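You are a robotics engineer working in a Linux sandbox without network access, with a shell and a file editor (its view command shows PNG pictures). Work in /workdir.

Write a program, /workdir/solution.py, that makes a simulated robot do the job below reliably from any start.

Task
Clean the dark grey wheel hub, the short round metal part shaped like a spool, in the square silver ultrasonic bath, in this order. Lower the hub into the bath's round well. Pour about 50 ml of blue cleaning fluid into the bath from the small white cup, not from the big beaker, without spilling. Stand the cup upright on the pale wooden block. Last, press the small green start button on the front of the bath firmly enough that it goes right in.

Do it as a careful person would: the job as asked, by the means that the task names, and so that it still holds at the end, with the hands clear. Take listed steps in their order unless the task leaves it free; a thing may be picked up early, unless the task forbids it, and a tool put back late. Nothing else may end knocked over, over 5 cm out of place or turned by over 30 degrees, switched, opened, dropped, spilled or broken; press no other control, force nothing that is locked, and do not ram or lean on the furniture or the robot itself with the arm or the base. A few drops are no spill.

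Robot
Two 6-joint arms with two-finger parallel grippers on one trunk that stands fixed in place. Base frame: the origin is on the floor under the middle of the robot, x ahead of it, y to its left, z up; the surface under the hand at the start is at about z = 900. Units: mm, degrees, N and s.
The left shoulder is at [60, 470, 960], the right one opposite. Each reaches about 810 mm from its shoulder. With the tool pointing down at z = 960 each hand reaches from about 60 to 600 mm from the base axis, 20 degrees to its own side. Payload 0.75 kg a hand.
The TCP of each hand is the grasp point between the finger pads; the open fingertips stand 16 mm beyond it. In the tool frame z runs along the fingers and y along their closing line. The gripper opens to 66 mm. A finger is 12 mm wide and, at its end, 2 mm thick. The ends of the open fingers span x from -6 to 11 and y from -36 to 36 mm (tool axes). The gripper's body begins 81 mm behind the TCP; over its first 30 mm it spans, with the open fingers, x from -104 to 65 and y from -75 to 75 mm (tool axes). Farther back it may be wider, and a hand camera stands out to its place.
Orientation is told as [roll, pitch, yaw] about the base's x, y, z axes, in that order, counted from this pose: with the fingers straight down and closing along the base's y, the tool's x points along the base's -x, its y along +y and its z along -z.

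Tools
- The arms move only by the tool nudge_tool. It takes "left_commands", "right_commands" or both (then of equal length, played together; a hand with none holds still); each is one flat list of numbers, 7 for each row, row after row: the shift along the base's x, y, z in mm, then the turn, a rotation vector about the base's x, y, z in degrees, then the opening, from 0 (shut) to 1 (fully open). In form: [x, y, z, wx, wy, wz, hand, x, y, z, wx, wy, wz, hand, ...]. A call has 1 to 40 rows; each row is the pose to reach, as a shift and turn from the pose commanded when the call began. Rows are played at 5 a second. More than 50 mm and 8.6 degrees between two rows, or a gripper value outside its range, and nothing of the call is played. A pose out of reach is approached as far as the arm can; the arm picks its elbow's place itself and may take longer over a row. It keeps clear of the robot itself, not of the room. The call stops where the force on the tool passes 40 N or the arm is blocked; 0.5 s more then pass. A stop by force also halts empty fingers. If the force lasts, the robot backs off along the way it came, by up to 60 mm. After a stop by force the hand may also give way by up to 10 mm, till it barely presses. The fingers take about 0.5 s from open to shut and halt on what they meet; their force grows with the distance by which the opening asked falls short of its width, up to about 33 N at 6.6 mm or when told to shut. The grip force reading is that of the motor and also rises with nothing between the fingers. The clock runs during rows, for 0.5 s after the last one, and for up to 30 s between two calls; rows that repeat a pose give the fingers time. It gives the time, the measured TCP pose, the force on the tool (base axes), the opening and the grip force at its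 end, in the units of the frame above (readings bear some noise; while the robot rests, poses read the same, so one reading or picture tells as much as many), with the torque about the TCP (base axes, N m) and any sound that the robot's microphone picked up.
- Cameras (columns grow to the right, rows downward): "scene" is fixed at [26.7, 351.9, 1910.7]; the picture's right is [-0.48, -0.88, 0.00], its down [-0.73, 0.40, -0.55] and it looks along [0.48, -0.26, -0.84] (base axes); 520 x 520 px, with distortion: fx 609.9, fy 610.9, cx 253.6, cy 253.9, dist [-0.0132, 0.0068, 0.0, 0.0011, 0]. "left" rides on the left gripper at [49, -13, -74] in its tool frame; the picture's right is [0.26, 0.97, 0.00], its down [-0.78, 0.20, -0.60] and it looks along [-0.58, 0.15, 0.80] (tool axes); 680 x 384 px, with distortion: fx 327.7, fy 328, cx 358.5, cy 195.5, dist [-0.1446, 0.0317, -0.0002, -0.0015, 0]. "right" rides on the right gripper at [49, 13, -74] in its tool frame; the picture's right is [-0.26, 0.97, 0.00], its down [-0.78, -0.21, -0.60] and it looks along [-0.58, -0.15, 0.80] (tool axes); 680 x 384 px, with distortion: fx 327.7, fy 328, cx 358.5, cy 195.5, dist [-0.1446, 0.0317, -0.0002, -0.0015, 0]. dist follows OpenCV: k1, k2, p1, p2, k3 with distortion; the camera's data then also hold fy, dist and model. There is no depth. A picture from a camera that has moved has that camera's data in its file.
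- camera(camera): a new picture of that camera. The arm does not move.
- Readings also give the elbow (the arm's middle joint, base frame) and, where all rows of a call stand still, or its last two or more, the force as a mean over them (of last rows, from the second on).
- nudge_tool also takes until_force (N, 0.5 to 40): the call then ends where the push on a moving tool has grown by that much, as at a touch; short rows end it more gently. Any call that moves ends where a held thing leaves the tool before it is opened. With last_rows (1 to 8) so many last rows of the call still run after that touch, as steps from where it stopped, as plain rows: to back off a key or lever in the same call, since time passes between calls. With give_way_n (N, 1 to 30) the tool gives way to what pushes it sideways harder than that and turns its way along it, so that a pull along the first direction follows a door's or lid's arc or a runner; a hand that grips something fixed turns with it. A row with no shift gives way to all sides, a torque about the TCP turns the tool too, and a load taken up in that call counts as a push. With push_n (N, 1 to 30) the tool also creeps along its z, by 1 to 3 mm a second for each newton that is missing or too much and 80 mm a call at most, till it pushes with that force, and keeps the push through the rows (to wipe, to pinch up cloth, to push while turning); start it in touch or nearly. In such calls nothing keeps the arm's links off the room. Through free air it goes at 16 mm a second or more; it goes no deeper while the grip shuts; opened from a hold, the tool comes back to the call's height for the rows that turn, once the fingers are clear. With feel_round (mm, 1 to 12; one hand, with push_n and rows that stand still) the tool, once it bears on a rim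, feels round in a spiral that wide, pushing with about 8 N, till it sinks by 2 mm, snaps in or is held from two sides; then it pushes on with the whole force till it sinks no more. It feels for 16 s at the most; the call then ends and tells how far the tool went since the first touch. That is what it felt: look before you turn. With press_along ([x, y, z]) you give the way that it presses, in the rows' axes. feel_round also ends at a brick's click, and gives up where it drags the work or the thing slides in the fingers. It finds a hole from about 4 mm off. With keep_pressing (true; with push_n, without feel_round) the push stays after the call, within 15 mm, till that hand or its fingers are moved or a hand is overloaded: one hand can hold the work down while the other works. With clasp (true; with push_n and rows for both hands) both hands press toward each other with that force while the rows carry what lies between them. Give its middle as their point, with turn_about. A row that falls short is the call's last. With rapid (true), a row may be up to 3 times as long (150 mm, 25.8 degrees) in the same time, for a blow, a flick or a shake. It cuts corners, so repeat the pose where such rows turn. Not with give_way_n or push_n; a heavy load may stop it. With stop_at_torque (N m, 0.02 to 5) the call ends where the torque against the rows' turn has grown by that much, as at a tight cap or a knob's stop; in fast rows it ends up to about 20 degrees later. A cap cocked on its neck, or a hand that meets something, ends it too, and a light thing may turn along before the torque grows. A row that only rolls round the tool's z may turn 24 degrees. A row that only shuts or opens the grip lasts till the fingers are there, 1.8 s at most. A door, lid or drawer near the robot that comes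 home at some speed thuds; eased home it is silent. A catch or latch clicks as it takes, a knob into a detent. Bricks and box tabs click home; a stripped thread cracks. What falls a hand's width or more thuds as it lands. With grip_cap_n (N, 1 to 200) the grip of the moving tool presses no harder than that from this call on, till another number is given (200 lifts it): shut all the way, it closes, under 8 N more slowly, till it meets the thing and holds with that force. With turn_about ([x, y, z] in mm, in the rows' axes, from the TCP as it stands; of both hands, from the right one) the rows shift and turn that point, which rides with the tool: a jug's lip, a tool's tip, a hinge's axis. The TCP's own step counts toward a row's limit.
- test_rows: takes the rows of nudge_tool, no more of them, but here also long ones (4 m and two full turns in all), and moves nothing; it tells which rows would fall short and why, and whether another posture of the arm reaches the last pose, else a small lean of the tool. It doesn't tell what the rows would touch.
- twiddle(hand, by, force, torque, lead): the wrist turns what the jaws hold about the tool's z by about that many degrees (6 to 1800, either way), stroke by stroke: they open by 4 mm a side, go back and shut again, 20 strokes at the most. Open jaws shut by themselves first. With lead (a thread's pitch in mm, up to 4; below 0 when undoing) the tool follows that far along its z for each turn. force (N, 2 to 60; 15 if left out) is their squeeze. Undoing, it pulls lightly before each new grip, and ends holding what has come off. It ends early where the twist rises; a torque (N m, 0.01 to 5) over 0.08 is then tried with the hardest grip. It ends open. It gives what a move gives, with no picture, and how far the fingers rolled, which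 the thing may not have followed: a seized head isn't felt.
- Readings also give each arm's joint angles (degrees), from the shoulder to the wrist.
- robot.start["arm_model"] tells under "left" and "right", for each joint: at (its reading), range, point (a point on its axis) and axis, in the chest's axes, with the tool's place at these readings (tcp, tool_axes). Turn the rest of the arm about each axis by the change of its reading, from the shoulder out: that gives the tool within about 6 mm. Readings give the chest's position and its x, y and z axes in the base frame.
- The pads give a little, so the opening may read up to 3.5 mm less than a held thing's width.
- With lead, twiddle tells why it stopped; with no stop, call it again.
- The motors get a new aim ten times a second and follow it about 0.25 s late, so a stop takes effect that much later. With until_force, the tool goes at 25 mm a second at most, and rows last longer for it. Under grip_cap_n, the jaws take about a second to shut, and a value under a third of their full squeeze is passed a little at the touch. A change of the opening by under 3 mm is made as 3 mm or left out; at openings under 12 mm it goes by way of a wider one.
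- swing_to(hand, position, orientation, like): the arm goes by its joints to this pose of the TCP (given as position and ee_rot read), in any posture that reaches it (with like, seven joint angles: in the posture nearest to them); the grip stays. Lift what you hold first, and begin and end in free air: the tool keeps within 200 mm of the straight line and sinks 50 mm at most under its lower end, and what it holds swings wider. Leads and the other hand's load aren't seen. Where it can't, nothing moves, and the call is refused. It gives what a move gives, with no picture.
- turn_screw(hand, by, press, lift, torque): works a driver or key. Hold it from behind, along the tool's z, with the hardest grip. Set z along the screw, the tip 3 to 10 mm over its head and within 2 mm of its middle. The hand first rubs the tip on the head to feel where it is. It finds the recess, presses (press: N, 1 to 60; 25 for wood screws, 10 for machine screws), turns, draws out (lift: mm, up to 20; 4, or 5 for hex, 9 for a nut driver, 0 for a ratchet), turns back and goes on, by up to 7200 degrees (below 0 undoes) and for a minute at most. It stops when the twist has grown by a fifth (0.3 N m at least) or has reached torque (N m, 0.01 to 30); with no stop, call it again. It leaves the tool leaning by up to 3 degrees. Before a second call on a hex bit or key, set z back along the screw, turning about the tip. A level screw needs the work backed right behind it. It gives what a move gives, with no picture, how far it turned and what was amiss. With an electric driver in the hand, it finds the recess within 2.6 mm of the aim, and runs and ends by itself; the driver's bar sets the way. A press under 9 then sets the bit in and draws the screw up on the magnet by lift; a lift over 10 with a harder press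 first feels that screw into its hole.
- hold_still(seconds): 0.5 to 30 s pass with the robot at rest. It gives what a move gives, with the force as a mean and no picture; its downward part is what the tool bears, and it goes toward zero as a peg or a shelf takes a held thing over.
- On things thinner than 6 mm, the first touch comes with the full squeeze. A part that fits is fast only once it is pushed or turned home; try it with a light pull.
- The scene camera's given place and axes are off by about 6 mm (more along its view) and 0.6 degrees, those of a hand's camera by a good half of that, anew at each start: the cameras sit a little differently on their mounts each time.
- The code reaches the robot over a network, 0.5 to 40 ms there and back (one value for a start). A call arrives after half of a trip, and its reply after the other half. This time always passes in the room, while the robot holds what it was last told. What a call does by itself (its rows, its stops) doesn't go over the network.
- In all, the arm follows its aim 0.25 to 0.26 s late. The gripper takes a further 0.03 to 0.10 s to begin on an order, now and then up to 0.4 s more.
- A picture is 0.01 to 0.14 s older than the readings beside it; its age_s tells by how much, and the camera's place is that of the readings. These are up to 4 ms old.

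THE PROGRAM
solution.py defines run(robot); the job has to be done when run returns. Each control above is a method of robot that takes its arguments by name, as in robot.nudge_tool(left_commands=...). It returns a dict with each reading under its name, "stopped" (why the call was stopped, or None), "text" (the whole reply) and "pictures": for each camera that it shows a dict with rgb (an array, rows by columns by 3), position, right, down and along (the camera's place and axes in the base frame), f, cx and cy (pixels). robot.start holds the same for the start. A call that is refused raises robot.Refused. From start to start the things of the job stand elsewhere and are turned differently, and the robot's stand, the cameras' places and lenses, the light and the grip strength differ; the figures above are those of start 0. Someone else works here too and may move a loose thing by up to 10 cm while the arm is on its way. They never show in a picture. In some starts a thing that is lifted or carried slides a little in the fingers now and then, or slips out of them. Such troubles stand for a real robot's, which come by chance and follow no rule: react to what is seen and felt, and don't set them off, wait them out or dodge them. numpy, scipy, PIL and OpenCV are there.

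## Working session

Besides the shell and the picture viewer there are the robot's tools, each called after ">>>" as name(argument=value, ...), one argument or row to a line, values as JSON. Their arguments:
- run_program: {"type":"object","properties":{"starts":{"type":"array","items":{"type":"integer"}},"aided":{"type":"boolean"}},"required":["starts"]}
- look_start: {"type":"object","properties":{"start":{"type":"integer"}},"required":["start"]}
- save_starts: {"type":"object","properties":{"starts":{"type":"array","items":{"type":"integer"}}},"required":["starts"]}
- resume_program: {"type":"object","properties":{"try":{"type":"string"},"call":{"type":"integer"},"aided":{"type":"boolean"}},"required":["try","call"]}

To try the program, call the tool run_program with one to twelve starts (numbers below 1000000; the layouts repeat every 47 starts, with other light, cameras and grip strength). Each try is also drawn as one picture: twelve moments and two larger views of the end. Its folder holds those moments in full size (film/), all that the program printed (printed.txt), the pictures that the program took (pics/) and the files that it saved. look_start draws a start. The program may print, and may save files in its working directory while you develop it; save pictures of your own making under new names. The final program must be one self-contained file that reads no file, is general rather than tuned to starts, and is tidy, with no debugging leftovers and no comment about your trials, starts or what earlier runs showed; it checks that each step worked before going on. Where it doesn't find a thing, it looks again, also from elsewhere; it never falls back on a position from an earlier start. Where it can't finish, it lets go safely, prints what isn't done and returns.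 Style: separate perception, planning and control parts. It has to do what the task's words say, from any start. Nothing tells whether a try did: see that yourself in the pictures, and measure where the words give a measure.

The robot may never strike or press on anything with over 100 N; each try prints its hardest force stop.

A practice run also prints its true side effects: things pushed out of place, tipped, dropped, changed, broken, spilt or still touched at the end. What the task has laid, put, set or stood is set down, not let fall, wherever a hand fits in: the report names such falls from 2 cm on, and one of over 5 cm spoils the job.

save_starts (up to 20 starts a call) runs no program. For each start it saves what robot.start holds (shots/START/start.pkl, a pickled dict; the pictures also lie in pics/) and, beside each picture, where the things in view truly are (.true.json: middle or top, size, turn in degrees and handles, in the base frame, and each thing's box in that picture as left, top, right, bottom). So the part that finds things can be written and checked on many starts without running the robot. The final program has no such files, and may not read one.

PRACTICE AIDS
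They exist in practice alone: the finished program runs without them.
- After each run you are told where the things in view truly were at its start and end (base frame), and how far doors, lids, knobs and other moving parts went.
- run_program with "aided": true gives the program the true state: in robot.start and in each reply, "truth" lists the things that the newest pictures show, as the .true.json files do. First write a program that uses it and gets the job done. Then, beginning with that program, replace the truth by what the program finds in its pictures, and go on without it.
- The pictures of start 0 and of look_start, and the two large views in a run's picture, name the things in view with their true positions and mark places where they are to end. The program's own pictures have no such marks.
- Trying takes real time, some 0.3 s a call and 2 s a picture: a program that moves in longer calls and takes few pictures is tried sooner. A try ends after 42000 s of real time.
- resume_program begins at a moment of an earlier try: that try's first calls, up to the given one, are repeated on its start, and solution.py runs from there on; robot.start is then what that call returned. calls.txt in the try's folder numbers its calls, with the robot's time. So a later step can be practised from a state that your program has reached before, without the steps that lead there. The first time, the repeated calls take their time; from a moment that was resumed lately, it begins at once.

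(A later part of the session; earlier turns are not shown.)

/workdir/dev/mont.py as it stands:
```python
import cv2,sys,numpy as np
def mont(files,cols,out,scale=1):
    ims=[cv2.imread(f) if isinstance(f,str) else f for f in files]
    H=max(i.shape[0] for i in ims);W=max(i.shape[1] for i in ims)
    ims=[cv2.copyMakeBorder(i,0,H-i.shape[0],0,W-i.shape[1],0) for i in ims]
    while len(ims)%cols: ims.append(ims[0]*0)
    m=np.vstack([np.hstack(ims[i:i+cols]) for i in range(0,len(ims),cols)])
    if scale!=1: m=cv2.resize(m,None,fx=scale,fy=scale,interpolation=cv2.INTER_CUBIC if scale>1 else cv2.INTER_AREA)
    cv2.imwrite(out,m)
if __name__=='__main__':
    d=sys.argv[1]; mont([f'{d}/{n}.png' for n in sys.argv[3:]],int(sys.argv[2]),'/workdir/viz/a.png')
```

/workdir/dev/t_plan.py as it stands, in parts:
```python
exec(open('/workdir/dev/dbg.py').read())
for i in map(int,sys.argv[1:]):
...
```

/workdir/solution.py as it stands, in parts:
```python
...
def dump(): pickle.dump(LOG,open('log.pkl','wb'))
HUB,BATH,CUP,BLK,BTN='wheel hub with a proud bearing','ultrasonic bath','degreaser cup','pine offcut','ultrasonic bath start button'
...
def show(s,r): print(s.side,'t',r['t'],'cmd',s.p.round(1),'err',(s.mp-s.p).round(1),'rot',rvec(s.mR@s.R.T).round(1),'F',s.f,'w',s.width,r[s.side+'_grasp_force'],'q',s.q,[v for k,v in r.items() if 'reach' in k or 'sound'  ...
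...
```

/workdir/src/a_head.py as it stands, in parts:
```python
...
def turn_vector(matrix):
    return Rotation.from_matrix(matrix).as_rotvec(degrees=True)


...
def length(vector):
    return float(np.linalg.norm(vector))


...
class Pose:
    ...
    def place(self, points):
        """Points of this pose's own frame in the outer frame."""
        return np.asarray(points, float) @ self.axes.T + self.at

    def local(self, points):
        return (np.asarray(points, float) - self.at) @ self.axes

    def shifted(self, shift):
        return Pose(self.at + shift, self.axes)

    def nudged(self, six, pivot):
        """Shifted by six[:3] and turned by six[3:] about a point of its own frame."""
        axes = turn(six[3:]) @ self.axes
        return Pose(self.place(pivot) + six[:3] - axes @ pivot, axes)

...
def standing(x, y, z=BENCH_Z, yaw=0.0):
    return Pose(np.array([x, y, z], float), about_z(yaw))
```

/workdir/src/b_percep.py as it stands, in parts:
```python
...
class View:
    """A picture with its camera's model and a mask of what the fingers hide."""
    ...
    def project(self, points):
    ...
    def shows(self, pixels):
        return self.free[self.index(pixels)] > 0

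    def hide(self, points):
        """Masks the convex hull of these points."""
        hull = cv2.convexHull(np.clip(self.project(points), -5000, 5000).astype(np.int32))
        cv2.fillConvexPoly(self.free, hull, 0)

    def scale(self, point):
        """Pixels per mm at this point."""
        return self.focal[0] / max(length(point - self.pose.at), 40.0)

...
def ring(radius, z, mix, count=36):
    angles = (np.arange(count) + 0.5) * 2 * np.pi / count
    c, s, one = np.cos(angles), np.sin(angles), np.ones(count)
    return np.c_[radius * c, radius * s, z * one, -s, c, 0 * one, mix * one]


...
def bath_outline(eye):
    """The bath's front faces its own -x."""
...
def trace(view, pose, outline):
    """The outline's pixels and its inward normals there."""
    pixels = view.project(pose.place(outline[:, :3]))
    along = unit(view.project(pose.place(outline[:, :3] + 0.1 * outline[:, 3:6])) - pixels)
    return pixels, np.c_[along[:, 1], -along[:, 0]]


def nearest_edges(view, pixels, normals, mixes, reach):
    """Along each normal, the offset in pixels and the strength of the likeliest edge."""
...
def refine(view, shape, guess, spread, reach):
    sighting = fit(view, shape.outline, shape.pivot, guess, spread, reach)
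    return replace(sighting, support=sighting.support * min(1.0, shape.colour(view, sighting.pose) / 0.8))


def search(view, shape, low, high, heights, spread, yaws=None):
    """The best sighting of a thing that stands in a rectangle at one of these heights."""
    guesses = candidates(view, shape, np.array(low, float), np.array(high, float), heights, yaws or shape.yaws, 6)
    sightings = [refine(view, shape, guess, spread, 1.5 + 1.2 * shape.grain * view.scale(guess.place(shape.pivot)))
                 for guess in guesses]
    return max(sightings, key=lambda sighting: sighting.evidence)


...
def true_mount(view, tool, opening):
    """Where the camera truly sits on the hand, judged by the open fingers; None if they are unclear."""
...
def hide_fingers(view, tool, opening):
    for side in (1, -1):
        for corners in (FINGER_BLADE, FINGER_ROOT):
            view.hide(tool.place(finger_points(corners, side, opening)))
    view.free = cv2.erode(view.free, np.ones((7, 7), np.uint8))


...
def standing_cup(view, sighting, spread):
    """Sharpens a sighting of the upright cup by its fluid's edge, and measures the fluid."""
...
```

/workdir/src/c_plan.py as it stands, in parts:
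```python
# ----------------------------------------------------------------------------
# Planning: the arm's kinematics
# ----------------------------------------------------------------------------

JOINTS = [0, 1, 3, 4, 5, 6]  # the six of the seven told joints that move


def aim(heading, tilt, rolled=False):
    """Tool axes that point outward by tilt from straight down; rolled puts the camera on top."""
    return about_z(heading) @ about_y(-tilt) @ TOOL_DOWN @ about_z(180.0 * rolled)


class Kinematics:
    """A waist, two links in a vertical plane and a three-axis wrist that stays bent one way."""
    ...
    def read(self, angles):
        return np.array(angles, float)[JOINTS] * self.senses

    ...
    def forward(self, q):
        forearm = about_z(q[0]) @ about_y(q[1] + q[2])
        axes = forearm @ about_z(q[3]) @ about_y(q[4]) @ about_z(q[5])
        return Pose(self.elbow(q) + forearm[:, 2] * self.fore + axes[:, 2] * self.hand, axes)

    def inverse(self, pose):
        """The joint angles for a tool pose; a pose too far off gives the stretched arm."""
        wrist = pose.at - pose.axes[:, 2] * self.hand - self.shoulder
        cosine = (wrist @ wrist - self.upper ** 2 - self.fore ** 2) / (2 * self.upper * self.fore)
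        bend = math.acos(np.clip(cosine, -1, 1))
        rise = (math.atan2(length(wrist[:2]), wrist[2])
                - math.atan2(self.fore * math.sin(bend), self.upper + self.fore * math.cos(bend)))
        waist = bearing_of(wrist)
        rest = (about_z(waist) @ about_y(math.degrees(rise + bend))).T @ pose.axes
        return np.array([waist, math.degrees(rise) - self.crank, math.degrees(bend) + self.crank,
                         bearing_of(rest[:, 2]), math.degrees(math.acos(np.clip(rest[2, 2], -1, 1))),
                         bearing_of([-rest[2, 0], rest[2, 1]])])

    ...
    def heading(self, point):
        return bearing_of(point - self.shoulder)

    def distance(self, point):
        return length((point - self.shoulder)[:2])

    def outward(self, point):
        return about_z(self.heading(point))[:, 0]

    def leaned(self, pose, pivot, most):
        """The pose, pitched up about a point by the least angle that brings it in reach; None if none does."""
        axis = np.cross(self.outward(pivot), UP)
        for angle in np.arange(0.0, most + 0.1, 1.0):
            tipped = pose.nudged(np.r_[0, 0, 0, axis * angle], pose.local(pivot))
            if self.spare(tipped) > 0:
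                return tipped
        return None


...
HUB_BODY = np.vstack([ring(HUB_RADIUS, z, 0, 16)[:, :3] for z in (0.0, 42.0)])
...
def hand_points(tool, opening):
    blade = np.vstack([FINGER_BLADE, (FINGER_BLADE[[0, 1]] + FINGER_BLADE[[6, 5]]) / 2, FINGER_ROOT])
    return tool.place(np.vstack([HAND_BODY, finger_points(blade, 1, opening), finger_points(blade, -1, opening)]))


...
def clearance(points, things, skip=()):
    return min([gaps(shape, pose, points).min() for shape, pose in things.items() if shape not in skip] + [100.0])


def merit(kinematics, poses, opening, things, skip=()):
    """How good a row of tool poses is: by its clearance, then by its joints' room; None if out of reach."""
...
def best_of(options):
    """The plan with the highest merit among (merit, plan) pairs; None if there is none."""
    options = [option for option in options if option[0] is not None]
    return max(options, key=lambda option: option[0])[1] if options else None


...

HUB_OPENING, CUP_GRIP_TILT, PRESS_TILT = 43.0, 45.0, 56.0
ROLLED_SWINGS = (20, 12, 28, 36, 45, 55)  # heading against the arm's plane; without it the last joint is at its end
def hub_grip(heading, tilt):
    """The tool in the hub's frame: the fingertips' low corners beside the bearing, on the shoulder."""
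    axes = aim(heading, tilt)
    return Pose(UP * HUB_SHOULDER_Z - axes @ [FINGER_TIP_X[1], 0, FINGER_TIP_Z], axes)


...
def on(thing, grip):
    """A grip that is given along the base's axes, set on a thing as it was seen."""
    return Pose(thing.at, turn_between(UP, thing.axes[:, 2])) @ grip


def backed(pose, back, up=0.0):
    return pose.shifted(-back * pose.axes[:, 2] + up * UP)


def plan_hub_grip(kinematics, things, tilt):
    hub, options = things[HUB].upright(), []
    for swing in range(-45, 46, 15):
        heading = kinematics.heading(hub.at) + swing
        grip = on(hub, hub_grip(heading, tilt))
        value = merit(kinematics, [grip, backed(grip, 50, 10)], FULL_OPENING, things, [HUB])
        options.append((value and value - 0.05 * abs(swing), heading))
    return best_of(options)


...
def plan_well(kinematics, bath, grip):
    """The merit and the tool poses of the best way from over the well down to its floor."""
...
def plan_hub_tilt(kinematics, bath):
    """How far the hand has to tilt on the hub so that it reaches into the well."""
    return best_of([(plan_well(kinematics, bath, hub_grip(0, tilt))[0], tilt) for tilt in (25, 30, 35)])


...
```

```bash
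cd /workdir && python3 - <<'E'
import re
p='src/c_plan.py'; s=open(p).read()
s=s.replace('''        bend = math.acos(np.clip(cosine, -1, 1))
''','''        bend = max(math.acos(np.clip(cosine, -1, 1)), math.radians(LEAST_BEND))
''')
s=s.replace('''JOINTS = [0, 1, 3, 4, 5, 6]  # the six of the seven told joints that move
''','''JOINTS = [0, 1, 3, 4, 5, 6]  # the six of the seven told joints that move
LEAST_BEND = 7.0
''')
s=s.replace('''    def leaned(self, pose, pivot, most):''','''    def swung(self, pose, angle):
        return standing(*self.shoulder, angle) @ pose.shifted(-self.shoulder)

    def way(self, q, end):
        """Joint angles along an even way round the shoulder, from q to a tool pose."""
        start, last = self.forward(q), self.inverse(end)
        shares = np.linspace(0, 1, 3 + int(np.abs(last - q).max() / 2))[1:]
        if abs(last[5] - q[5]) > 100:
            return [q + share * (last - q) for share in shares]
        swing = self.heading(end.at) - self.heading(start.at)
        end = self.swung(end, -swing)
        six = np.r_[end.at - start.at, turn_vector(end.axes @ start.axes.T)]
        return [self.inverse(self.swung(start.nudged(share * six, np.zeros(3)), share * swing)) for share in shares]

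    def leaned(self, pose, pivot, most):''')
s=s.replace('''# ----------------------------------------------------------------------------
# Planning: clearance
''','''class Calibration:
    """How far the joints truly stand from their readings, learnt from what is seen to be level."""
    DOUBT = np.array([0.2, 0.7, 1.0, 2.0, 2.5, 2.5])

    def __init__(self, kinematics):
        self.kinematics, self.offsets, self.covariance = kinematics, np.zeros(6), np.diag(self.DOUBT ** 2)
        self.last = np.zeros(6)

    def learn(self, q, seen, height, noise):
        """A Kalman step for a level thing at a known height; seen is its pose in the tool's frame."""
        def faults(offsets):
            pose = self.kinematics.forward(q + offsets) @ seen
            return np.r_[np.degrees(pose.axes[:2, 2]), pose.at[2] - height]

        self.covariance += np.diag(self.DOUBT ** 2) * 0.2 * min(np.abs(q - self.last).sum() / 150, 1.0)
        slopes = np.stack([(faults(self.offsets + 0.1 * step) - faults(self.offsets)) / 0.1 for step in np.eye(6)], 1)
        gain = self.covariance @ slopes.T @ np.linalg.inv(slopes @ self.covariance @ slopes.T + np.diag(noise) ** 2)
        self.offsets = self.offsets - gain @ faults(self.offsets)
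        self.covariance -= gain @ slopes @ self.covariance
        self.last = q


# ----------------------------------------------------------------------------
# Planning: clearance
''')
s=s.replace('''def plan_hub_grip(kinematics, things, tilt):''','''def route(kinematics, start, end, height):
    """Tool poses from one place to another that pass at this height, and short of the bench's back."""
    way = [pose.shifted(UP * max(height - pose.at[2], 0.0)) for pose in (start, end)]
    if abs(kinematics.heading(end.at) - kinematics.heading(start.at)) > 12:
        way[1:1] = [pose.shifted(kinematics.outward(pose.at) * min(CROSSING_REACH - kinematics.distance(pose.at), 0.0))
                    for pose in way]
    return way + [end]


def viewpoint(mount, point, distance, axes):
    """The tool pose that has a point straight ahead of the hand's camera."""
    return Pose(point - axes @ mount.place([0, 0, distance]), axes)


def plan_view(kinematics, mount, things, point, distance, tilts):
    """A clear pose from which the hand's camera sees a point, at the first of these tilts that suits."""
    options = []
    for rank, tilt in enumerate(tilts):
        for farther in (0, 40, 80):
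            pose = viewpoint(mount, point, distance + farther, aim(kinematics.heading(point), tilt))
            if clearance(hand_points(pose, FULL_OPENING), things) > 35 and pose.at[2] > BENCH_Z + 60:
                value = merit(kinematics, [pose], FULL_OPENING, things)
                options.append((value and value - rank - 0.05 * farther, pose))
    return best_of(options)


def plan_hub_grip(kinematics, things, tilt):''')
s=s.replace('HUB_OPENING, CUP_GRIP_TILT, PRESS_TILT = 43.0, 45.0, 56.0','HUB_OPENING, CUP_GRIP_TILT, PRESS_TILT = 40.0, 45.0, 56.0\nCROSSING_REACH = 560.0')
open(p,'w').write(s)
E
cat > src/d_control.py <<'E'
# ----------------------------------------------------------------------------
# Control: the arm
# ----------------------------------------------------------------------------

ROW_SHIFT, ROW_TURN, ROWS_A_CALL = 24.0, 4.5, 40
JOINT_FRICTION = np.array([0.12, 0.6, 0.5, 0.4, 0.25, 0.35])  # degrees by which a joint trails its command


class Unfinished(Exception):
    """The job cannot be carried on."""


class Arm:
    """Brings one arm's joints to wanted readings, making up for their friction and sag."""

    def __init__(self, robot, side):
        self.robot, self.side = robot, side
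        self.kinematics = Kinematics(robot.start, side)
        self.calibration = Calibration(self.kinematics)
        self.take(robot.start)
        self.command, self.opening = self.q, self.width
        self.sag, self.friction = np.zeros(6), JOINT_FRICTION.copy()

    def take(self, reply):
        self.reply, self.width = reply, reply[self.side + "_width"]
        self.q = self.kinematics.read(reply[self.side + "_joint angles"])

    @property
    def tool(self):
        return self.kinematics.forward(self.q + self.calibration.offsets)

    def play(self, commands, **options):
        """Plays joint commands as rows; tells whether all of them ran."""
        limits = self.kinematics.limits
        commands = np.clip(commands, limits[:, 0] + 6, limits[:, 1] - 6)
        for part in np.array_split(commands, -(-len(commands) // ROWS_A_CALL)):
            start = self.kinematics.forward(self.command)
            rows = [np.r_[pose.at - start.at, turn_vector(pose.axes @ start.axes.T), self.opening / FULL_OPENING]
                    for pose in map(self.kinematics.forward, part)]
            self.take(self.robot.nudge_tool(**{self.side + "_commands": np.ravel(rows).tolist()}, **options))
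            self.command = part[-1]
            dev_move(self, part)  # DEV
            if self.reply["stopped"] or any("out of reach" in key for key in self.reply):
                self.command = self.q + self.sag
                return False
        return True

    def eased(self, path, pace):
        """Joint angles along a path, one for each row, starting and ending slowly."""
        poses = [self.kinematics.forward(q) for q in path]
        rows = np.cumsum([0.0] + [max(length(b.at - a.at) / ROW_SHIFT, length(turn_vector(b.axes @ a.axes.T)) / ROW_TURN,
                                      1e-6) for a, b in zip(poses, poses[1:])])
        rows = np.maximum(rows, np.cumsum(np.r_[0.0, np.abs(np.diff(path, axis=0)).max(1) / 8]))
        shares = np.linspace(0, 1, 2 + int(1.4 * rows[-1] / pace))
        shares -= 0.4 * np.sin(2 * np.pi * shares) / (2 * np.pi)
        return np.stack([np.interp(shares * rows[-1], rows, angles) for angles in np.transpose(path)], 1)

    def follow(self, path, pace=1.0, free=True):
        """Leads the joints along a path; what they lag in free air is learnt for the next move."""
        angles, lead, commands = self.eased([self.q, *path], pace), self.command - self.q, []
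        senses = np.zeros(6)
        for before, q in zip(angles, angles[1:]):
            moving = np.abs(q - before) > 0.05 / len(angles)
            senses = np.where(moving, np.sign(q - before), senses)
            lead = np.where(moving, self.sag + senses * self.friction, lead)
            commands.append(q + lead)
        done = self.play(commands + commands[-1:])
        if done and free:
            self.sag = np.where(senses != 0, self.command - self.q - senses * self.friction, self.sag)
        return done

    def move(self, *poses, within=None, pace=1.0, free=True):
        """Moves the tool through poses and, if asked, homes in till it is within some mm of the last."""
        offsets = self.calibration.offsets
        path = [self.q + offsets]
        for pose in poses:
            path += self.kinematics.way(path[-1], pose)
        done, goal = self.follow(path[1:] - offsets, pace, free), self.kinematics.forward(path[-1])
        dev_err(self, goal, 0)  # DEV
        for _ in range(6 if within else 0):
            tool = self.tool
            if not done or max(length(goal.at - tool.at), 1.5 * length(turn_vector(goal.axes @ tool.axes.T))) < within:
                break
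            done = self.follow([path[-1] - offsets])
            dev_err(self, goal, _ + 1)  # DEV
        return done

    def travel(self, pose, height, within=5.0, pace=1.0):
        """Moves the tool to a pose by way of a safe height."""
        if not self.move(*route(self.kinematics, self.tool, pose, height), within=within, pace=pace):
            self.move(*route(self.kinematics, self.tool, pose, height + 30), within=within, pace=0.5)

    def lower(self, pose, beyond=18.0):
        """Lowers the tool toward a pose and past it till something bears it; tells whether something does."""
        for depth in np.arange(-9.0, beyond, 3.0):
            goal = pose.shifted(-depth * UP)
            self.move(goal, free=depth < -8)
            if self.tool.at[2] - goal.at[2] > 5.0:
                return True
        return False

    def grip(self, opening, rows=4, **options):
        """Brings the fingers to an opening, over several rows so that they go gently."""
        self.opening = opening
        self.play([self.command] * rows, **options)

    def wait(self, seconds):
        self.take(self.robot.hold_still(seconds=seconds))
E
cat > dev/devlib.py <<'E'
import pickle
np.set_printoptions(linewidth=220, suppress=True)
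DEVLOG = []
NAMES={'hub':'wheel hub with a proud bearing','cup':'degreaser cup','beaker':'beaker of cleaning fluid','block':'pine offcut','bath':'ultrasonic bath'}
def dev_move(arm, part):
    r = arm.reply
    DEVLOG.append(dict(kind='move', side=arm.side, cmd=np.array(part), q=arm.q, sag=arm.sag.copy(), friction=arm.friction.copy(), offsets=arm.calibration.offsets.copy(), opening=arm.opening,
                       reply={k: v for k, v in r.items() if k not in ('pictures', 'text', 'truth', 'arm_model')}))
    odd = {k: v for k, v in r.items() if 'reach' in k or 'sound' in k or (k == 'stopped' and v)}
    if odd: print('  !!', r['t'], odd)
def dev_err(arm, goal, n):
    t = arm.tool
    DEVLOG.append(dict(kind='err', n=n, dp=t.at - goal.at, dr=turn_vector(t.axes @ goal.axes.T), at=goal.at))
    if DEV_VERBOSE: print('   mv%d' % n, goal.at.round(0), 'err', (t.at - goal.at).round(1), turn_vector(t.axes @ goal.axes.T).round(1), 'lead', (arm.command - arm.q).round(1), 'F', arm.reply.get(arm.side + '_mean force'), 'w', arm.width)
def dev_pic(arm, camera, reply, view, tag):
    pic = dict(reply['pictures'][camera]); pic['rgb'] = cv2.imencode('.png', np.asarray(pic['rgb'], np.uint8))[1]
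    DEVLOG.append(dict(kind='pic', camera=camera, pic=pic, q=arm.q, offsets=arm.calibration.offsets.copy(), width=arm.width, t=arm.reply['t'], tag=tag,
                       pose=(view.pose.at, view.pose.axes), tool=(arm.tool.at, arm.tool.axes), truth=reply.get('truth'), fits=[]))
def dev_fit(shape, sighting, note=''):
    pics = [e for e in DEVLOG if e['kind'] == 'pic']; e = pics[-1]
    e['fits'].append((shape.name, sighting.pose.at, sighting.pose.axes, sighting.support, sighting.in_view, note))
    T = {t['name']: t for t in e['truth'] or []}; t = T.get(NAMES[shape.name]); err = ''
    if t: err = 'true %s err %s' % (t['centre'], (sighting.pose.at - [*t['centre'][:2], t['foot_top_z'][0]]).round(0))
    print(' p%d %s %s %s at %s lean %.1f sup %.2f view %.2f %s' % (len(pics) - 1, e['camera'], shape.name, note, sighting.pose.at.round(1), sighting.pose.lean, sighting.support, sighting.in_view, err))
def dev_dump():
    pickle.dump(DEVLOG, open('log.pkl', 'wb'))
DEV_VERBOSE = True
E
cat > dev/build.py <<'E'
import sys
# usage: build.py [final] [extra files...]
args=sys.argv[1:]; final='final' in args
import glob
parts=[open(f).read() for f in sorted(glob.glob('/workdir/src/*.py'))]
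if final:
    text='\n\n'.join(parts); text=''.join(l for l in text.splitlines(True) if '# DEV' not in l)
else:
    text='\n\n'.join(parts+[open('/workdir/dev/devlib.py').read()]+[open(a).read() for a in args])
    text+='''
_run = run
def run(robot):
    try: _run(robot)
    finally: dev_dump()
'''
open('/workdir/solution.py','w').write(text)
compile(text,'solution.py','exec')
E
cat > src/e_job.py <<'E'
# ----------------------------------------------------------------------------
# Control: looking
# ----------------------------------------------------------------------------

LOOSE_AREA, BATH_AREA = ((190.0, -330.0), (660.0, 620.0)), ((450.0, -150.0), (830.0, 550.0))
SEEN, WELL_SEEN = 0.42, 0.6


class Eyes:
    """Takes the pictures and keeps where each thing was last seen."""

    def __init__(self, robot, arm):
        self.robot, self.arm, self.things = robot, arm, {}
        view = View(robot.start["pictures"][arm.side])
        self.mount = true_mount(view, arm.tool, arm.width) or arm.tool.inverse() @ view.pose
        print("mount", self.mount.at.round(1), (arm.tool.inverse() @ view.pose).at.round(1))  # DEV

    def view(self, camera):
        reply = self.robot.camera(camera=camera)
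        view = View(reply["pictures"][camera])
        if camera == self.arm.side:
            view.pose = self.arm.tool @ self.mount
            hide_fingers(view, self.arm.tool, self.arm.width)
        dev_pic(self.arm, camera, reply, view, "")  # DEV
        return view

    def survey(self, shapes):
        """Finds things roughly with the scene camera."""
        view = self.view("scene")
        for shape in shapes:
            sighting = search(view, shape, *(BATH_AREA if shape is BATH else LOOSE_AREA), [BENCH_Z], SCENE_SPREAD)
            dev_fit(shape, sighting)  # DEV
            if sighting.support > SEEN:
                self.things[shape] = sighting.pose

    def look(self, shape, view=None, around=130.0, height=BENCH_Z):
        """Finds a standing thing near where it was last seen, with the hand's camera; tells whether it is there."""
        view, believed = view or self.view(self.arm.side), self.things[shape]
        sighting = refine(view, shape, believed, HAND_SPREAD, 8 * view.scale(believed.place(shape.pivot)))
        if sighting.support < WELL_SEEN and around:
            dev_fit(shape, sighting, "first")  # DEV
            found = search(view, shape, believed.at[:2] - around, believed.at[:2] + around,
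                           [height, height - 18, height + 18], HAND_SPREAD)
            sighting = max(sighting, found, key=lambda option: option.evidence)
        if shape is CUP and sighting.support > SEEN:
            sighting, fluid = standing_cup(view, sighting, HAND_SPREAD)
            print("  fluid", fluid and (round(fluid.volume, 1), round(fluid.tilt, 1), round(fluid.misfit, 3)))  # DEV
        dev_fit(shape, sighting)  # DEV
        if sighting.support < SEEN or sighting.in_view < 0.25:
            return False
        seen = self.arm.tool.inverse() @ sighting.pose
        self.arm.calibration.learn(self.arm.q, seen, height, (0.7, 0.7, 1.0 + length(seen.at) / 60))
        self.things[shape] = self.arm.tool @ seen
        print("   offsets", self.arm.calibration.offsets.round(1), "now", self.things[shape].at.round(1), round(self.things[shape].lean, 1))  # DEV
        return True

    def held(self, shape, grip, view):
        """The tool in the frame of the thing that it holds; None if that is not seen in the hand."""
        guess = self.arm.tool @ grip.inverse()
        sighting = refine(view, shape, guess, (4, 4, 4, 5, 5, 0.1), 4 * view.scale(guess.place(shape.pivot)))
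        dev_fit(shape, sighting, "held")  # DEV
        return sighting.pose.inverse() @ self.arm.tool if sighting.support > SEEN else None


# ----------------------------------------------------------------------------
# Control: the steps of the job
# ----------------------------------------------------------------------------

TRAVEL_Z, HUB_TRAVEL_Z = 1105.0, 1135.0


class Job:
    def __init__(self, robot):
        self.arm, self.other = Arm(robot, "left"), Arm(robot, "right")
        self.kinematics, self.eyes = self.arm.kinematics, Eyes(robot, self.arm)
        self.things = self.eyes.things

    def survey(self):
        for arm, angle in ((self.arm, 45.0), (self.other, -45.0)):
            arm.move(arm.kinematics.swung(arm.tool, angle))
        self.eyes.survey([BATH, HUB, CUP, BLOCK, BEAKER])

    def visit(self, shape, distance, tilts):
        point = self.things[shape].place(shape.pivot * 0.7)
        pose = plan_view(self.kinematics, self.eyes.mount, self.things, point, distance, tilts)
        self.arm.travel(pose, TRAVEL_Z, within=None)
        return self.eyes.look(shape)

    def pick_hub(self):
        arm, things = self.arm, self.things
        tilt = plan_hub_tilt(self.kinematics, things[BATH])
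        self.visit(HUB, 220, (5, 15, -5))
        grip = hub_grip(plan_hub_grip(self.kinematics, things, tilt), tilt)
        arm.move(backed(on(things[HUB], grip), 45, 15), within=3.0)
        self.eyes.look(HUB)
        arm.opening = HUB_OPENING
        for _ in range(3):
            arm.move(backed(on(things[HUB], grip), 0, 15), within=1.0)
            self.eyes.look(HUB)
            print("  off", (arm.tool.at - backed(on(things[HUB], grip), 0, 15).at).round(1))  # DEV
            if length((arm.tool.at - backed(on(things[HUB], grip), 0, 15).at)[:2]) < 1.5:
                break
        arm.move(backed(on(things[HUB], grip), 0, 6), within=1.0)
        arm.move(on(things[HUB], grip), free=False)
        self.eyes.look(HUB, around=0)
        print("  off", (arm.tool.at - on(things[HUB], grip).at).round(1))  # DEV
        arm.grip(0.0)
        print("width", arm.width)  # DEV
        grip = self.eyes.held(HUB, things[HUB].inverse() @ arm.tool, self.eyes.view("left"))
        arm.move(backed(arm.tool, 0, 35), pace=0.4)
        grip = self.eyes.held(HUB, grip, self.eyes.view("left"))
        print("width", arm.width, grip.at, (arm.tool @ grip.inverse()).lean)  # DEV
        return grip

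    def place_hub(self, grip):
        arm, things = self.arm, self.things
        way = plan_well(self.kinematics, things[BATH], grip)[1]
        arm.travel(way[0].shifted(-110 * self.kinematics.outward(way[0].at) + 10 * UP), HUB_TRAVEL_Z)
        view = self.eyes.view("left")
        grip = self.eyes.held(HUB, grip, view)
        view.hide((arm.tool @ grip.inverse()).place(HUB_BODY))
        self.eyes.look(BATH, view)
        way = plan_well(self.kinematics, things[BATH], grip)[1]
        arm.move(way[0], within=4.0)
        self.eyes.view("left")
        arm.move(*way[1:-1], within=2.0, pace=0.5)
        self.eyes.view("left")
        print("borne", arm.lower(way[-1]))
        arm.grip(HUB_OPENING + 4)
        self.eyes.view("left")
        arm.move(*way[-2::-1], pace=0.5)
        self.eyes.view("left")
        self.eyes.view("scene")


def run(robot):
    job = Job(robot)
    job.survey()
    job.visit(BATH, 400, (10, 20, 0))
    job.place_hub(job.pick_hub())
E
python3 dev/build.py && cat > dev/dbg.py <<'E'
import sys,json,pickle,time,glob
sys.path.insert(0,'/workdir/dev')
from mont import mont
exec(''.join(open(f).read() for f in sorted(glob.glob('/workdir/src/*.py'))))
np.set_printoptions(linewidth=200,suppress=True)
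N={'hub':'wheel hub with a proud bearing','cup':'degreaser cup','beaker':'beaker of cleaning fluid','block':'pine offcut','bath':'ultrasonic bath'}
SH={s.name:s for s in (HUB,CUP,BEAKER,BLOCK,BATH)}
def draw(v,outline_of,pose,size=380,crop=True,gamma=1,im=None):
    o=outline_of(pose.local(v.pose.at)); px,n=trace(v,pose,o); off,st=nearest_edges(v,px,n,o[:,6].astype(int),2); ok=(abs(off)<1)&(st>FAINT_EDGE); sh=v.shows(px)
    if im is None: im=(255*(v.rgb[...,::-1]/255)**gamma).astype('uint8')
    if crop and sh.any():
        c=(px[sh].max(0)+px[sh].min(0))/2; h=(px[sh].max(0)-px[sh].min(0)).max()*.65; s=size/2/h; M=np.array([[s,0,size/2-s*c[0]],[0,s,size/2-s*c[1]]])
        im=cv2.warpAffine(im,M,(size,size),flags=cv2.INTER_CUBIC); px=px@M[:,:2].T+M[:,2]
    im=im.copy()
    for p,k,s in zip(px,ok,sh): cv2.circle(im,(int(p[0]*16),int(p[1]*16)),20,(255,128,0) if not s else (0,255,0) if k else (0,0,255),-1,cv2.LINE_AA,4)
    return im
def layout(i):
    s0=pickle.load(open(f'/workdir/shots/{i}/start.pkl','rb'))
    T={t['name']:t for c in('scene','left') for t in json.load(open(f'/workdir/shots/{i}/pics/000_{c}.true.json'))['things']}
    return s0,{sh:standing(*T[N[sh.name]]['centre'][:2],900,T[N[sh.name]]['yaw']+(90 if sh is BATH else 0)) for sh in (HUB,CUP,BEAKER,BLOCK,BATH)}
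def rundir(run): return run if '/' in str(run) else sorted(glob.glob('/workdir/runs/%03d_*'%int(run)))[0]
def load(run): return pickle.load(open(rundir(run)+'/log.pkl','rb'))
def pics(run): return [e for e in load(run) if e['kind']=='pic']
def view_of(e):
    p=dict(e['pic']); p['rgb']=cv2.imdecode(p['rgb'],1); v=View(p); v.pose=Pose(*e['pose'])
    if e['camera']!='scene': hide_fingers(v,Pose(*e['tool']),e['width'])
    return v
def sheet(ims,cols,out='/workdir/viz/a.png',scale=1):
    h=max(i.shape[0] for i in ims); w=max(i.shape[1] for i in ims); rows=-(-len(ims)//cols); S=np.zeros((rows*h,cols*w,3),np.uint8)
    for k,i in enumerate(ims): S[k//cols*h:k//cols*h+i.shape[0],k%cols*w:k%cols*w+i.shape[1]]=i
    cv2.imwrite(out,cv2.resize(S,None,fx=scale,fy=scale,interpolation=cv2.INTER_AREA) if scale!=1 else S)
E
cat > dev/show.py <<'E'
# show.py run cols scale idx...   (idx like 3 or run:3)
exec(open('/workdir/dev/dbg.py').read())
run=sys.argv[1]; ims=[]
for a in sys.argv[4:]:
    r,i=a.split(':') if ':' in a else (run,a)
    e=pics(r)[int(i)]; v=view_of(e); im=(255*(v.rgb[...,::-1]/255)**.8).astype('uint8')
    for name,at,axes,*_ in {f[0]:f for f in e['fits']}.values(): im=draw(v,SH[name].outline,Pose(at,axes),crop=False,im=im)
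    if im.shape[0]>384: im=cv2.resize(im,(384,384),interpolation=cv2.INTER_AREA)
    im=np.ascontiguousarray(im); cv2.putText(im,a,(5,20),0,.7,(0,255,255),2); ims.append(im)
sheet(ims,int(sys.argv[2]),scale=float(sys.argv[3]))
E
```

```text
(no output)
```

>>> run_program(
  starts=[0],
  aided=true,
)

```text
start 0: the program ran to its end; ended at 59 s after 39 calls; force stops 0; side effects: none; picture: runs/006_start0/film.png
truly, at the start (base frame, mm): wheel hub with a proud bearing middle [323.0, 132.0, 922.0], turned -153.0 degrees; ultrasonic bath middle [727.0, 265.0, 970.0], turned -111.0 degrees; degreaser cup middle [503.0, 85.0, 935.0], turned 18.0 degrees; pine offcut middle [335.0, -29.0, 917.0], turned 12.0 degrees; ultrasonic bath start button middle [605.0, 242.0, 935.0], slid to -0.0 (shut 0.0, open 4.0); tarnished brass strip middle [329.0, -415.0, 906.0], turned 90.0 degrees; beaker of cleaning fluid middle [468.0, 430.0, 965.0], turned 90.0 degrees; oily rag middle [370.0, 344.0, 902.0], its own corners [[425.0, 317.0, 901.0], [423.0, 317.0, 903.0], [315.0, 319.0, 903.0], [316.0, 319.0, 901.0]], 72% lying open; greasy sprocket middle [360.0, -650.0, 901.0], turned 90.0 degrees; red charger lead middle [451.0, 615.0, 908.0]; red charger clip middle [488.0, 660.0, 946.0], turned 90.0 degrees; rusty steel bar middle [388.0, -200.0, 906.0], turned -90.0 degrees; black charger clip middle [488.0, 740.0, 946.0], turned 90.0 degrees; hub bearing middle [323.0, 132.0, 950.0], slid to 0.0 (shut 0.0, open 9.0); black charger lead middle [451.0, 785.0, 908.0]; car charger dial middle [647.0, 658.0, 975.0], turned to 0.0 degrees (shut 0.0, open 140.0)
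truly, at the end (base frame, mm): wheel hub with a proud bearing middle [702.0, 261.0, 996.0], turned -131.0 degrees; ultrasonic bath middle [727.0, 265.0, 970.0], turned -111.0 degrees; degreaser cup middle [503.0, 85.0, 935.0], turned 18.0 degrees; pine offcut middle [335.0, -29.0, 917.0], turned 12.0 degrees; ultrasonic bath start button middle [605.0, 242.0, 935.0], slid to -0.0 (shut 0.0, open 4.0); hub bearing middle [702.0, 261.0, 1024.0], slid to 0.0 (shut 0.0, open 9.0); ultrasonic bath plug middle [887.0, 200.0, 1080.0], turned -90.0 degrees; earth strip middle [810.0, 276.0, 1315.0], turned -95.0 degrees; earth strips drawer middle [817.0, 262.0, 1323.0], slid to 0.0 (shut 0.0, open 115.0); speaker strip middle [813.0, 159.0, 1315.0], turned -97.0 degrees; speaker strips drawer middle [817.0, 148.0, 1323.0], slid to 0.0 (shut 0.0, open 115.0); bell strips drawer middle [817.0, 378.0, 1323.0], slid to 0.0 (shut 0.0, open 115.0); ultrasonic bath cord middle [874.0, 216.0, 938.0]; speaker relays drawer middle [817.0, 262.0, 1395.0], slid to 0.0 (shut 0.0, open 115.0); greasy sprocket middle [360.0, -650.0, 901.0], turned 90.0 degrees; lamp strips drawer middle [817.0, 148.0, 1395.0], slid to 0.0 (shut 0.0, open 115.0)
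truly, parts that move: ultrasonic bath start button slides from 0 (shut) to 4 (open) mm: -0 at the start, -0 to -0 on the way, -0 at the end; hub bearing slides from 0 (shut) to 9 (open) mm: 0 at the start, 0 to 0 on the way, 0 at the end; car charger dial turns from 0 (shut) to 140 (open) degrees: 0 at the start, 0 to 0 on the way, 0 at the end; earth strips drawer slides from 0 (shut) to 115 (open) mm: 0 at the start, 0 to 0 on the way, 0 at the end; bell strips drawer slides from 0 (shut) to 115 (open) mm: 0 at the start, 0 to 0 on the way, 0 at the end; speaker strips drawer slides from 0 (shut) to 115 (open) mm: 0 at the start, 0 to 0 on the way, 0 at the end; bench polisher switch turns from -14 (shut) to 14 (open) degrees: -14 at the start, -14 to -14 on the way, -14 at the end; wire wheel and mop turns from 0 (shut) to 360 (open) degrees: 0 at the start, 0 to 0 on the way, 0 at the end
now [406.2 111.7 900.7] 0.2
  off [-73.3  25.2  -1. ]
   mv0 [405. 113. 979.] err [-0.9  0.2 -0.1] [-0.2  0.2  0.1] lead [ 0.2  0.5 -1.4 -0.2  0.5  0.4] F None w 40.0
 p5 left hub  at [405.8 111.3 900.4] lean 0.4 sup 0.82 view 0.80 true [395.0, 106.0, 922.0] err [11.  5.  0.]
   offsets [-0.  -0.  -0.   1.6 -1.6 -1.4] now [405.2 112.2 899.9] 0.2
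  off [-0.1 -0.1  0.3]
   mv0 [404. 114. 969.] err [ 0.6 -0.1 -0.1] [-0.1  0.1 -0. ] lead [ 0.1  0.4 -0.3  0.1 -0.   0.1] F None w 40.0
   mv0 [404. 114. 963.] err [2.2 0.5 1.7] [-0.1 -0.4  0.3] lead [-0.1  0.4 -0.2  0.5  0.3 -0.2] F None w 40.0
 p6 left hub  at [406.  112.6 900.7] lean 0.3 sup 0.80 view 0.86 true [396.0, 106.0, 922.0] err [10.  7.  1.]
   offsets [-0.   0.  -0.   1.6 -1.8 -1.3] now [406.4 112.3 900.4] 0.2
  off [1.1 0.5 0.9]
width 28.8
 p7 left hub held at [407.1 112.5 900.1] lean 0.3 sup 0.84 view 0.77 true [397.0, 107.0, 922.0] err [10.  6.  0.]
   mv0 [406. 114. 999.] err [  0.7   1.3 -13.4] [ 1.3  0.9 -0. ] lead [-0.1 -2.1 -1.6  0.7  0.6 -0.7] F None w 28.8
 p8 left hub held at [406.7 115.2 921.7] lean 1.8 sup 0.79 view 0.77 true [397.0, 109.0, 945.0] err [10.  6.  1.]
width 28.8 [-1.09687958  1.2599134  63.804923  ] 1.7597760059531549
   mv0 [ 597.  302. 1140.] err [-1.7  3.   8.7] [ 0.  -1.   0.3] lead [ 0.1 -0.1 -1.6  0.2  0.2 -0.5] F None w 28.8
   mv1 [ 597.  302. 1140.] err [-1.7 -1.1 -2.8] [-0.3  0.4 -0. ] lead [-0.   0.  -1.1 -0.3  0.7  0.3] F None w 28.8
 p9 left hub held at [ 609.8  296.2 1075.4] lean 12.4 sup 0.81 view 0.77 true [597.0, 290.0, 1099.0] err [13.  6.  8.]
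 p9 left bath first at [739.2 262.7 902.1] lean 1.2 sup 0.32 view 0.17 true [727.0, 265.0, 970.0] err [12. -2.  2.]
 p9 left bath  at [735.1 271.4 896.9] lean 0.8 sup 0.77 view 0.20 true [727.0, 265.0, 970.0] err [ 8.  6. -3.]
   mv0 [ 702.  270. 1130.] err [ 0.3  2.5 -1.5] [ 0.3 -0.2  0.3] lead [ 0.1  1.  -4.3  0.1  2.1  0.3] F None w 28.8
   mv0 [ 708.  268. 1044.] err [-1.3 -3.1 -4.8] [-0.3  0.7 -0.6] lead [-0.1  0.9 -3.8 -0.   2.2 -0. ] F None w 28.8
   mv1 [ 708.  268. 1044.] err [ 1.6  2.5 -3.4] [0.3 0.2 0.6] lead [ 0.1 -0.8 -4.4  0.3  2.  -0.3] F None w 28.8
   mv2 [ 708.  268. 1044.] err [ 0.6 -0.5 -0.3] [-0.5  0.1 -0. ] lead [-0.3 -1.2 -2.7 -0.   1.3  0.4] F None w 28.8
   mv0 [ 710.  267. 1029.] err [-1.5  1.1 10. ] [ 0.5 -1.2 -0.4] lead [-0.2  2.1 -6.2  0.3  3.2 -0.2] F None w 28.8
borne True
   mv0 [ 702.  270. 1130.] err [ 0.2 -2.3  1.6] [-1.2  0.5  0.3] lead [ 0.  -0.8 -2.7  0.2  1.2 -0. ] F None w 44.0
```

```bash
cd /workdir && head -42 runs/006_start0/printed.txt | cut -c1-200; python3 dev/show.py 6 3 0.75 1 2 3 4 5 7 9 10 11 12 13 14
```

```text
mount [ 48.8 -13.8 -76.4] [ 48.3 -12.7 -75.2]
   mv0 [ 230.  639. 1157.] err [-0.8 -0.2 -0.6] [-0.1  0.1  0.2] lead [ 0.   0.1 -0.2 -0.  -0.   0.1] F None w 66.0
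   mv0 [ 230. -640. 1157.] err [-1.7  0.8  0.3] [-0.1  0.1  0. ] lead [-0.1  0.3 -0.2  0.2 -0.1  0.1] F None w 66.0
 p0 scene bath  at [729.4 280.1 899.9] lean 0.1 sup 0.79 view 1.00 true [727.0, 265.0, 970.0] err [ 2. 15. -0.]
 p0 scene hub  at [327.8 147.4 900. ] lean 0.0 sup 0.72 view 1.00 true [323.0, 132.0, 922.0] err [ 5. 15.  0.]
 p0 scene cup  at [507.4 101.5 899.9] lean 0.0 sup 0.81 view 1.00 true [503.0, 85.0, 935.0] err [ 4. 16. -0.]
 p0 scene block  at [340.8 -11.1 899.7] lean 0.1 sup 0.80 view 1.00 true [335.0, -29.0, 917.0] err [ 6. 18. -0.]
 p0 scene beaker  at [471.9 442.5 900. ] lean 0.0 sup 0.66 view 1.00 true [468.0, 430.0, 965.0] err [ 4. 12. -0.]
   mv0 [ 471.  303. 1165.] err [ 2.2  1.1 -4.9] [0.4 0.1 0.4] lead [-0.2  0.4 -1.2 -0.1  0.4 -0.1] F None w 66.0
 p1 left bath first at [719.3 276.6 903. ] lean 2.5 sup 0.17 view 0.95 true [727.0, 265.0, 970.0] err [-8. 12.  3.]
 p1 left bath  at [714.3 258.6 886.7] lean 2.5 sup 0.68 view 0.98 true [727.0, 265.0, 970.0] err [-13.  -6. -13.]
   offsets [-0.  -0.1 -0.2  1.1 -1.6  0.5] now [731.1 260.7 900.6] 0.2
   mv0 [ 257.  201. 1031.] err [-4.4 -1.9 -1.3] [-0.2  0.9  0. ] lead [ 0.1  0.3 -0.3 -0.   0.2  0.1] F None w 66.0
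 p2 left hub first at [331.8 144.4 896.8] lean 1.0 sup 0.39 view 1.00 true [323.0, 132.0, 922.0] err [ 9. 12. -3.]
 p2 left hub  at [328.4 130.9 901.2] lean 0.8 sup 0.86 view 1.00 true [323.0, 132.0, 922.0] err [ 5. -1.  1.]
   offsets [ 0.  -0.1 -0.2  1.7 -1.4 -0.1] now [330.6 135.  900.2] 0.2
   mv0 [ 313.  157. 1015.] err [1.1 0.7 1.4] [ 0.2 -0.2 -0.3] lead [ 0.1  0.4 -0.1  0.  -0.1  0.1] F None w 66.0
 p3 left hub  at [333.5 139.  900.2] lean 1.3 sup 0.85 view 0.75 true [323.0, 132.0, 922.0] err [11.  7.  0.]
   offsets [-0.  -0.1 -0.1  1.5 -1.6 -1.5] now [332.6 137.3 900.3] 0.3
   mv0 [331. 139. 978.] err [0.9 0.3 1.2] [ 0.1 -0.8 -0.5] lead [ 0.1  0.5 -1.2  0.3  0.3 -0.2] F None w 40.0
   mv1 [331. 139. 978.] err [-0.9  0.4 -0.5] [-0.1  0.7  0.8] lead [ 0.1  0.5 -1.2 -0.3  0.4 -0.1] F None w 40.0
   mv2 [331. 139. 978.] err [ 1.2  0.7 -1.5] [ 0.3 -0.7 -0.1] lead [ 0.2  0.4 -0.4 -0.7  0.4  1.2] F None w 40.0
   mv3 [331. 139. 978.] err [-2.5 -1.6 -0.6] [-0.2  0.7 -0.3] lead [ 0.2 -0.8 -1.3 -0.3  0.5  0.5] F None w 40.0
   mv4 [331. 139. 978.] err [ 0.4  0.  -0.2] [ 0.3 -0.1 -0.2] lead [ 0.2 -0.9 -0.1  0.3 -0.2 -0.4] F None w 40.0
 p4 left hub first at [334.9 139.7 900.9] lean 3.0 sup 0.24 view 0.80 true [395.0, 106.0, 922.0] err [-60.  34.   1.]
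 p4 left hub  at [405.8 112.1 900.9] lean 0.4 sup 0.74 view 0.61 true [395.0, 106.0, 922.0] err [11.  6.  1.]
   offsets [-0.  -0.  -0.1  1.5 -1.9 -1.4] now [406.2 111.7 900.7] 0.2
  off [-73.3  25.2  -1. ]
   mv0 [405. 113. 979.] err [-0.9  0.2 -0.1] [-0.2  0.2  0.1] lead [ 0.2  0.5 -1.4 -0.2  0.5  0.4] F None w 40.0
 p5 left hub  at [405.8 111.3 900.4] lean 0.4 sup 0.82 view 0.80 true [395.0, 106.0, 922.0] err [11.  5.  0.]
   offsets [-0.  -0.  -0.   1.6 -1.6 -1.4] now [405.2 112.2 899.9] 0.2
  off [-0.1 -0.1  0.3]
   mv0 [404. 114. 969.] err [ 0.6 -0.1 -0.1] [-0.1  0.1 -0. ] lead [ 0.1  0.4 -0.3  0.1 -0.   0.1] F None w 40.0
   mv0 [404. 114. 963.] err [2.2 0.5 1.7] [-0.1 -0.4  0.3] lead [-0.1  0.4 -0.2  0.5  0.3 -0.2] F None w 40.0
 p6 left hub  at [406.  112.6 900.7] lean 0.3 sup 0.80 view 0.86 true [396.0, 106.0, 922.0] err [10.  7.  1.]
   offsets [-0.   0.  -0.   1.6 -1.8 -1.3] now [406.4 112.3 900.4] 0.2
  off [1.1 0.5 0.9]
width 28.8
 p7 left hub held at [407.1 112.5 900.1] lean 0.3 sup 0.84 view 0.77 true [397.0, 107.0, 922.0] err [10.  6.  0.]
   mv0 [406. 114. 999.] err [  0.7   1.3 -13.4] [ 1.3  0.9 -0. ] lead [-0.1 -2.1 -1.6  0.7  0.6 -0.7] F None w 28.8
 p8 left hub held at [406.7 115.2 921.7] lean 1.8 sup 0.79 view 0.77 true [397.0, 109.0, 945.0] err [10.  6.  1.]
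width 28.8 [-1.09687958  1.2599134  63.804923  ] 1.7597760059531549
```

View /workdir/viz/a.png

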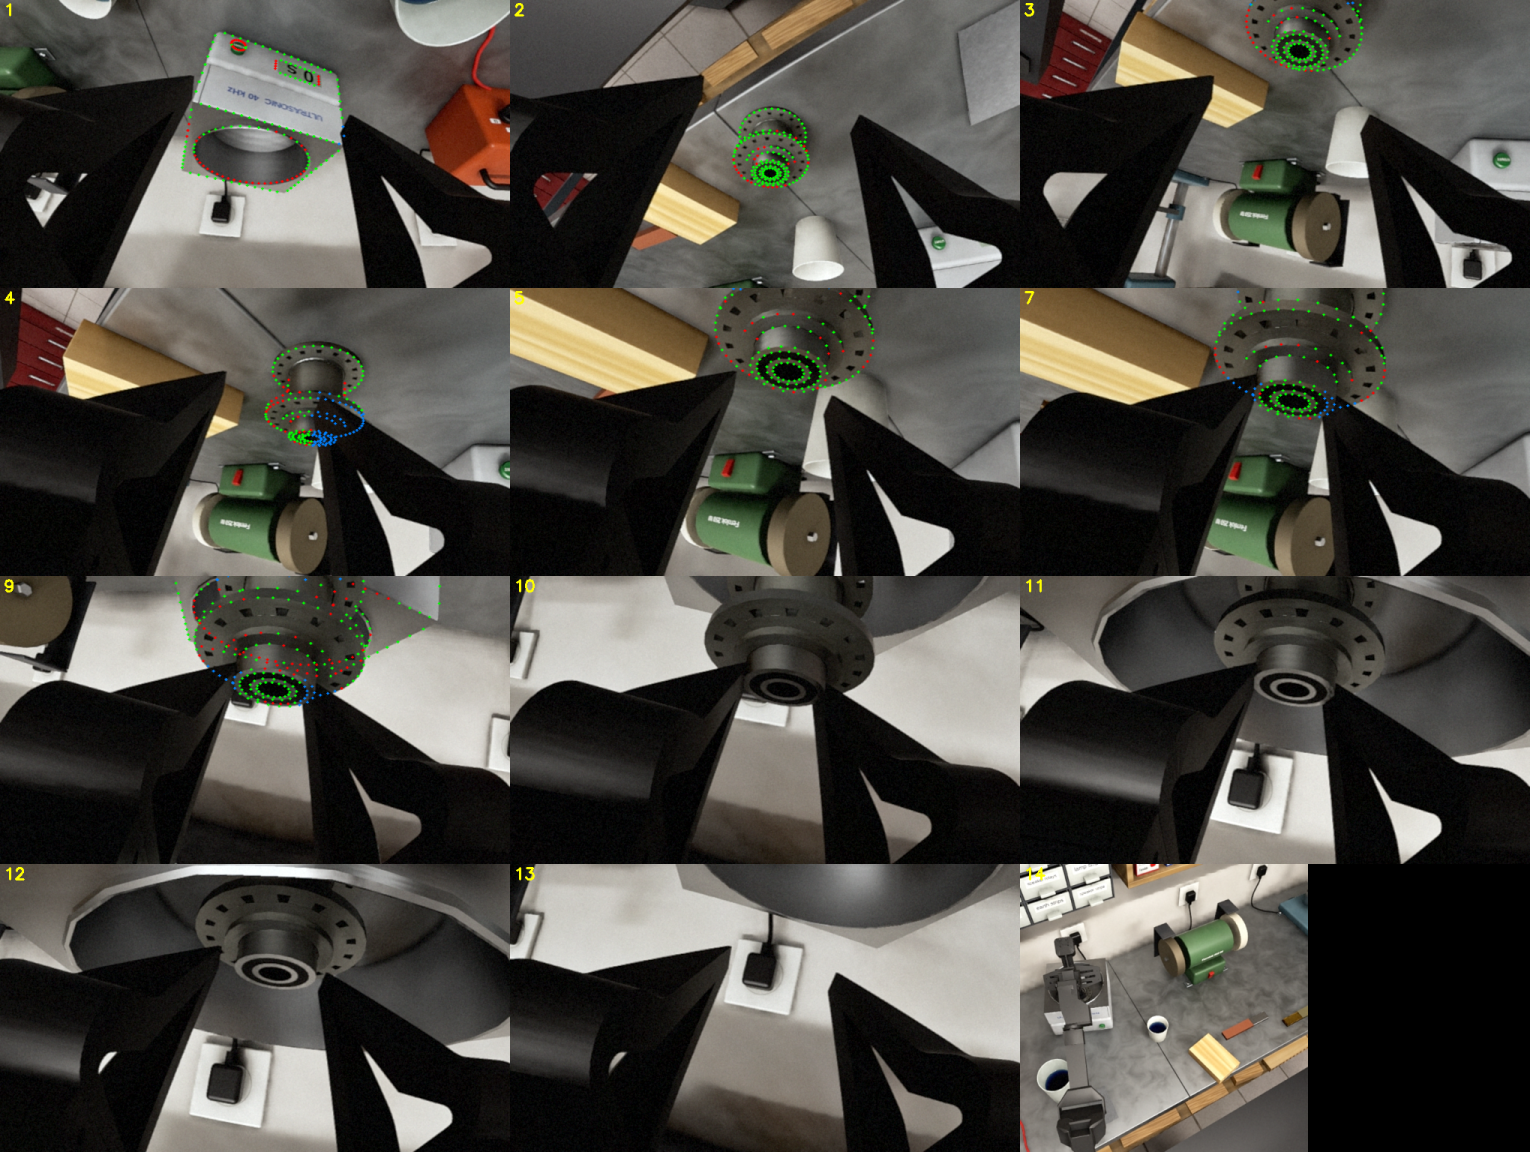

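```bash
cd /workdir && cat > /tmp/z.py <<'E'
exec(open('/workdir/dev/dbg.py').read())
P=pics(6); ims=[]
e=P[1]; v=view_of(e); f=e['fits'][-1]; pose=Pose(f[1],f[2])
im=cv2.resize((255*(v.rgb[20:280,220:480,::-1]/255)**.7).astype('uint8'),None,fx=3,fy=3,interpolation=cv2.INTER_CUBIC)
a=im.copy()
for z,c in ((55,(0,0,255)),(74,(0,255,0)),(140,(255,0,0))):
    for p in v.project(pose.place(ring(87,z,0,40)[:,:3])): cv2.circle(a,(int((p[0]-220+.5)*3),int((p[1]-20+.5)*3)),2,c,-1)
for p in v.project(pose.place(bath_outline(pose.local(v.pose.at))[48:,:3])): cv2.circle(a,(int((p[0]-220+.5)*3),int((p[1]-20+.5)*3)),1,(0,255,255),-1)
sheet([im,a],2)
E
python3 /tmp/z.py
```

```text
(no output)
```

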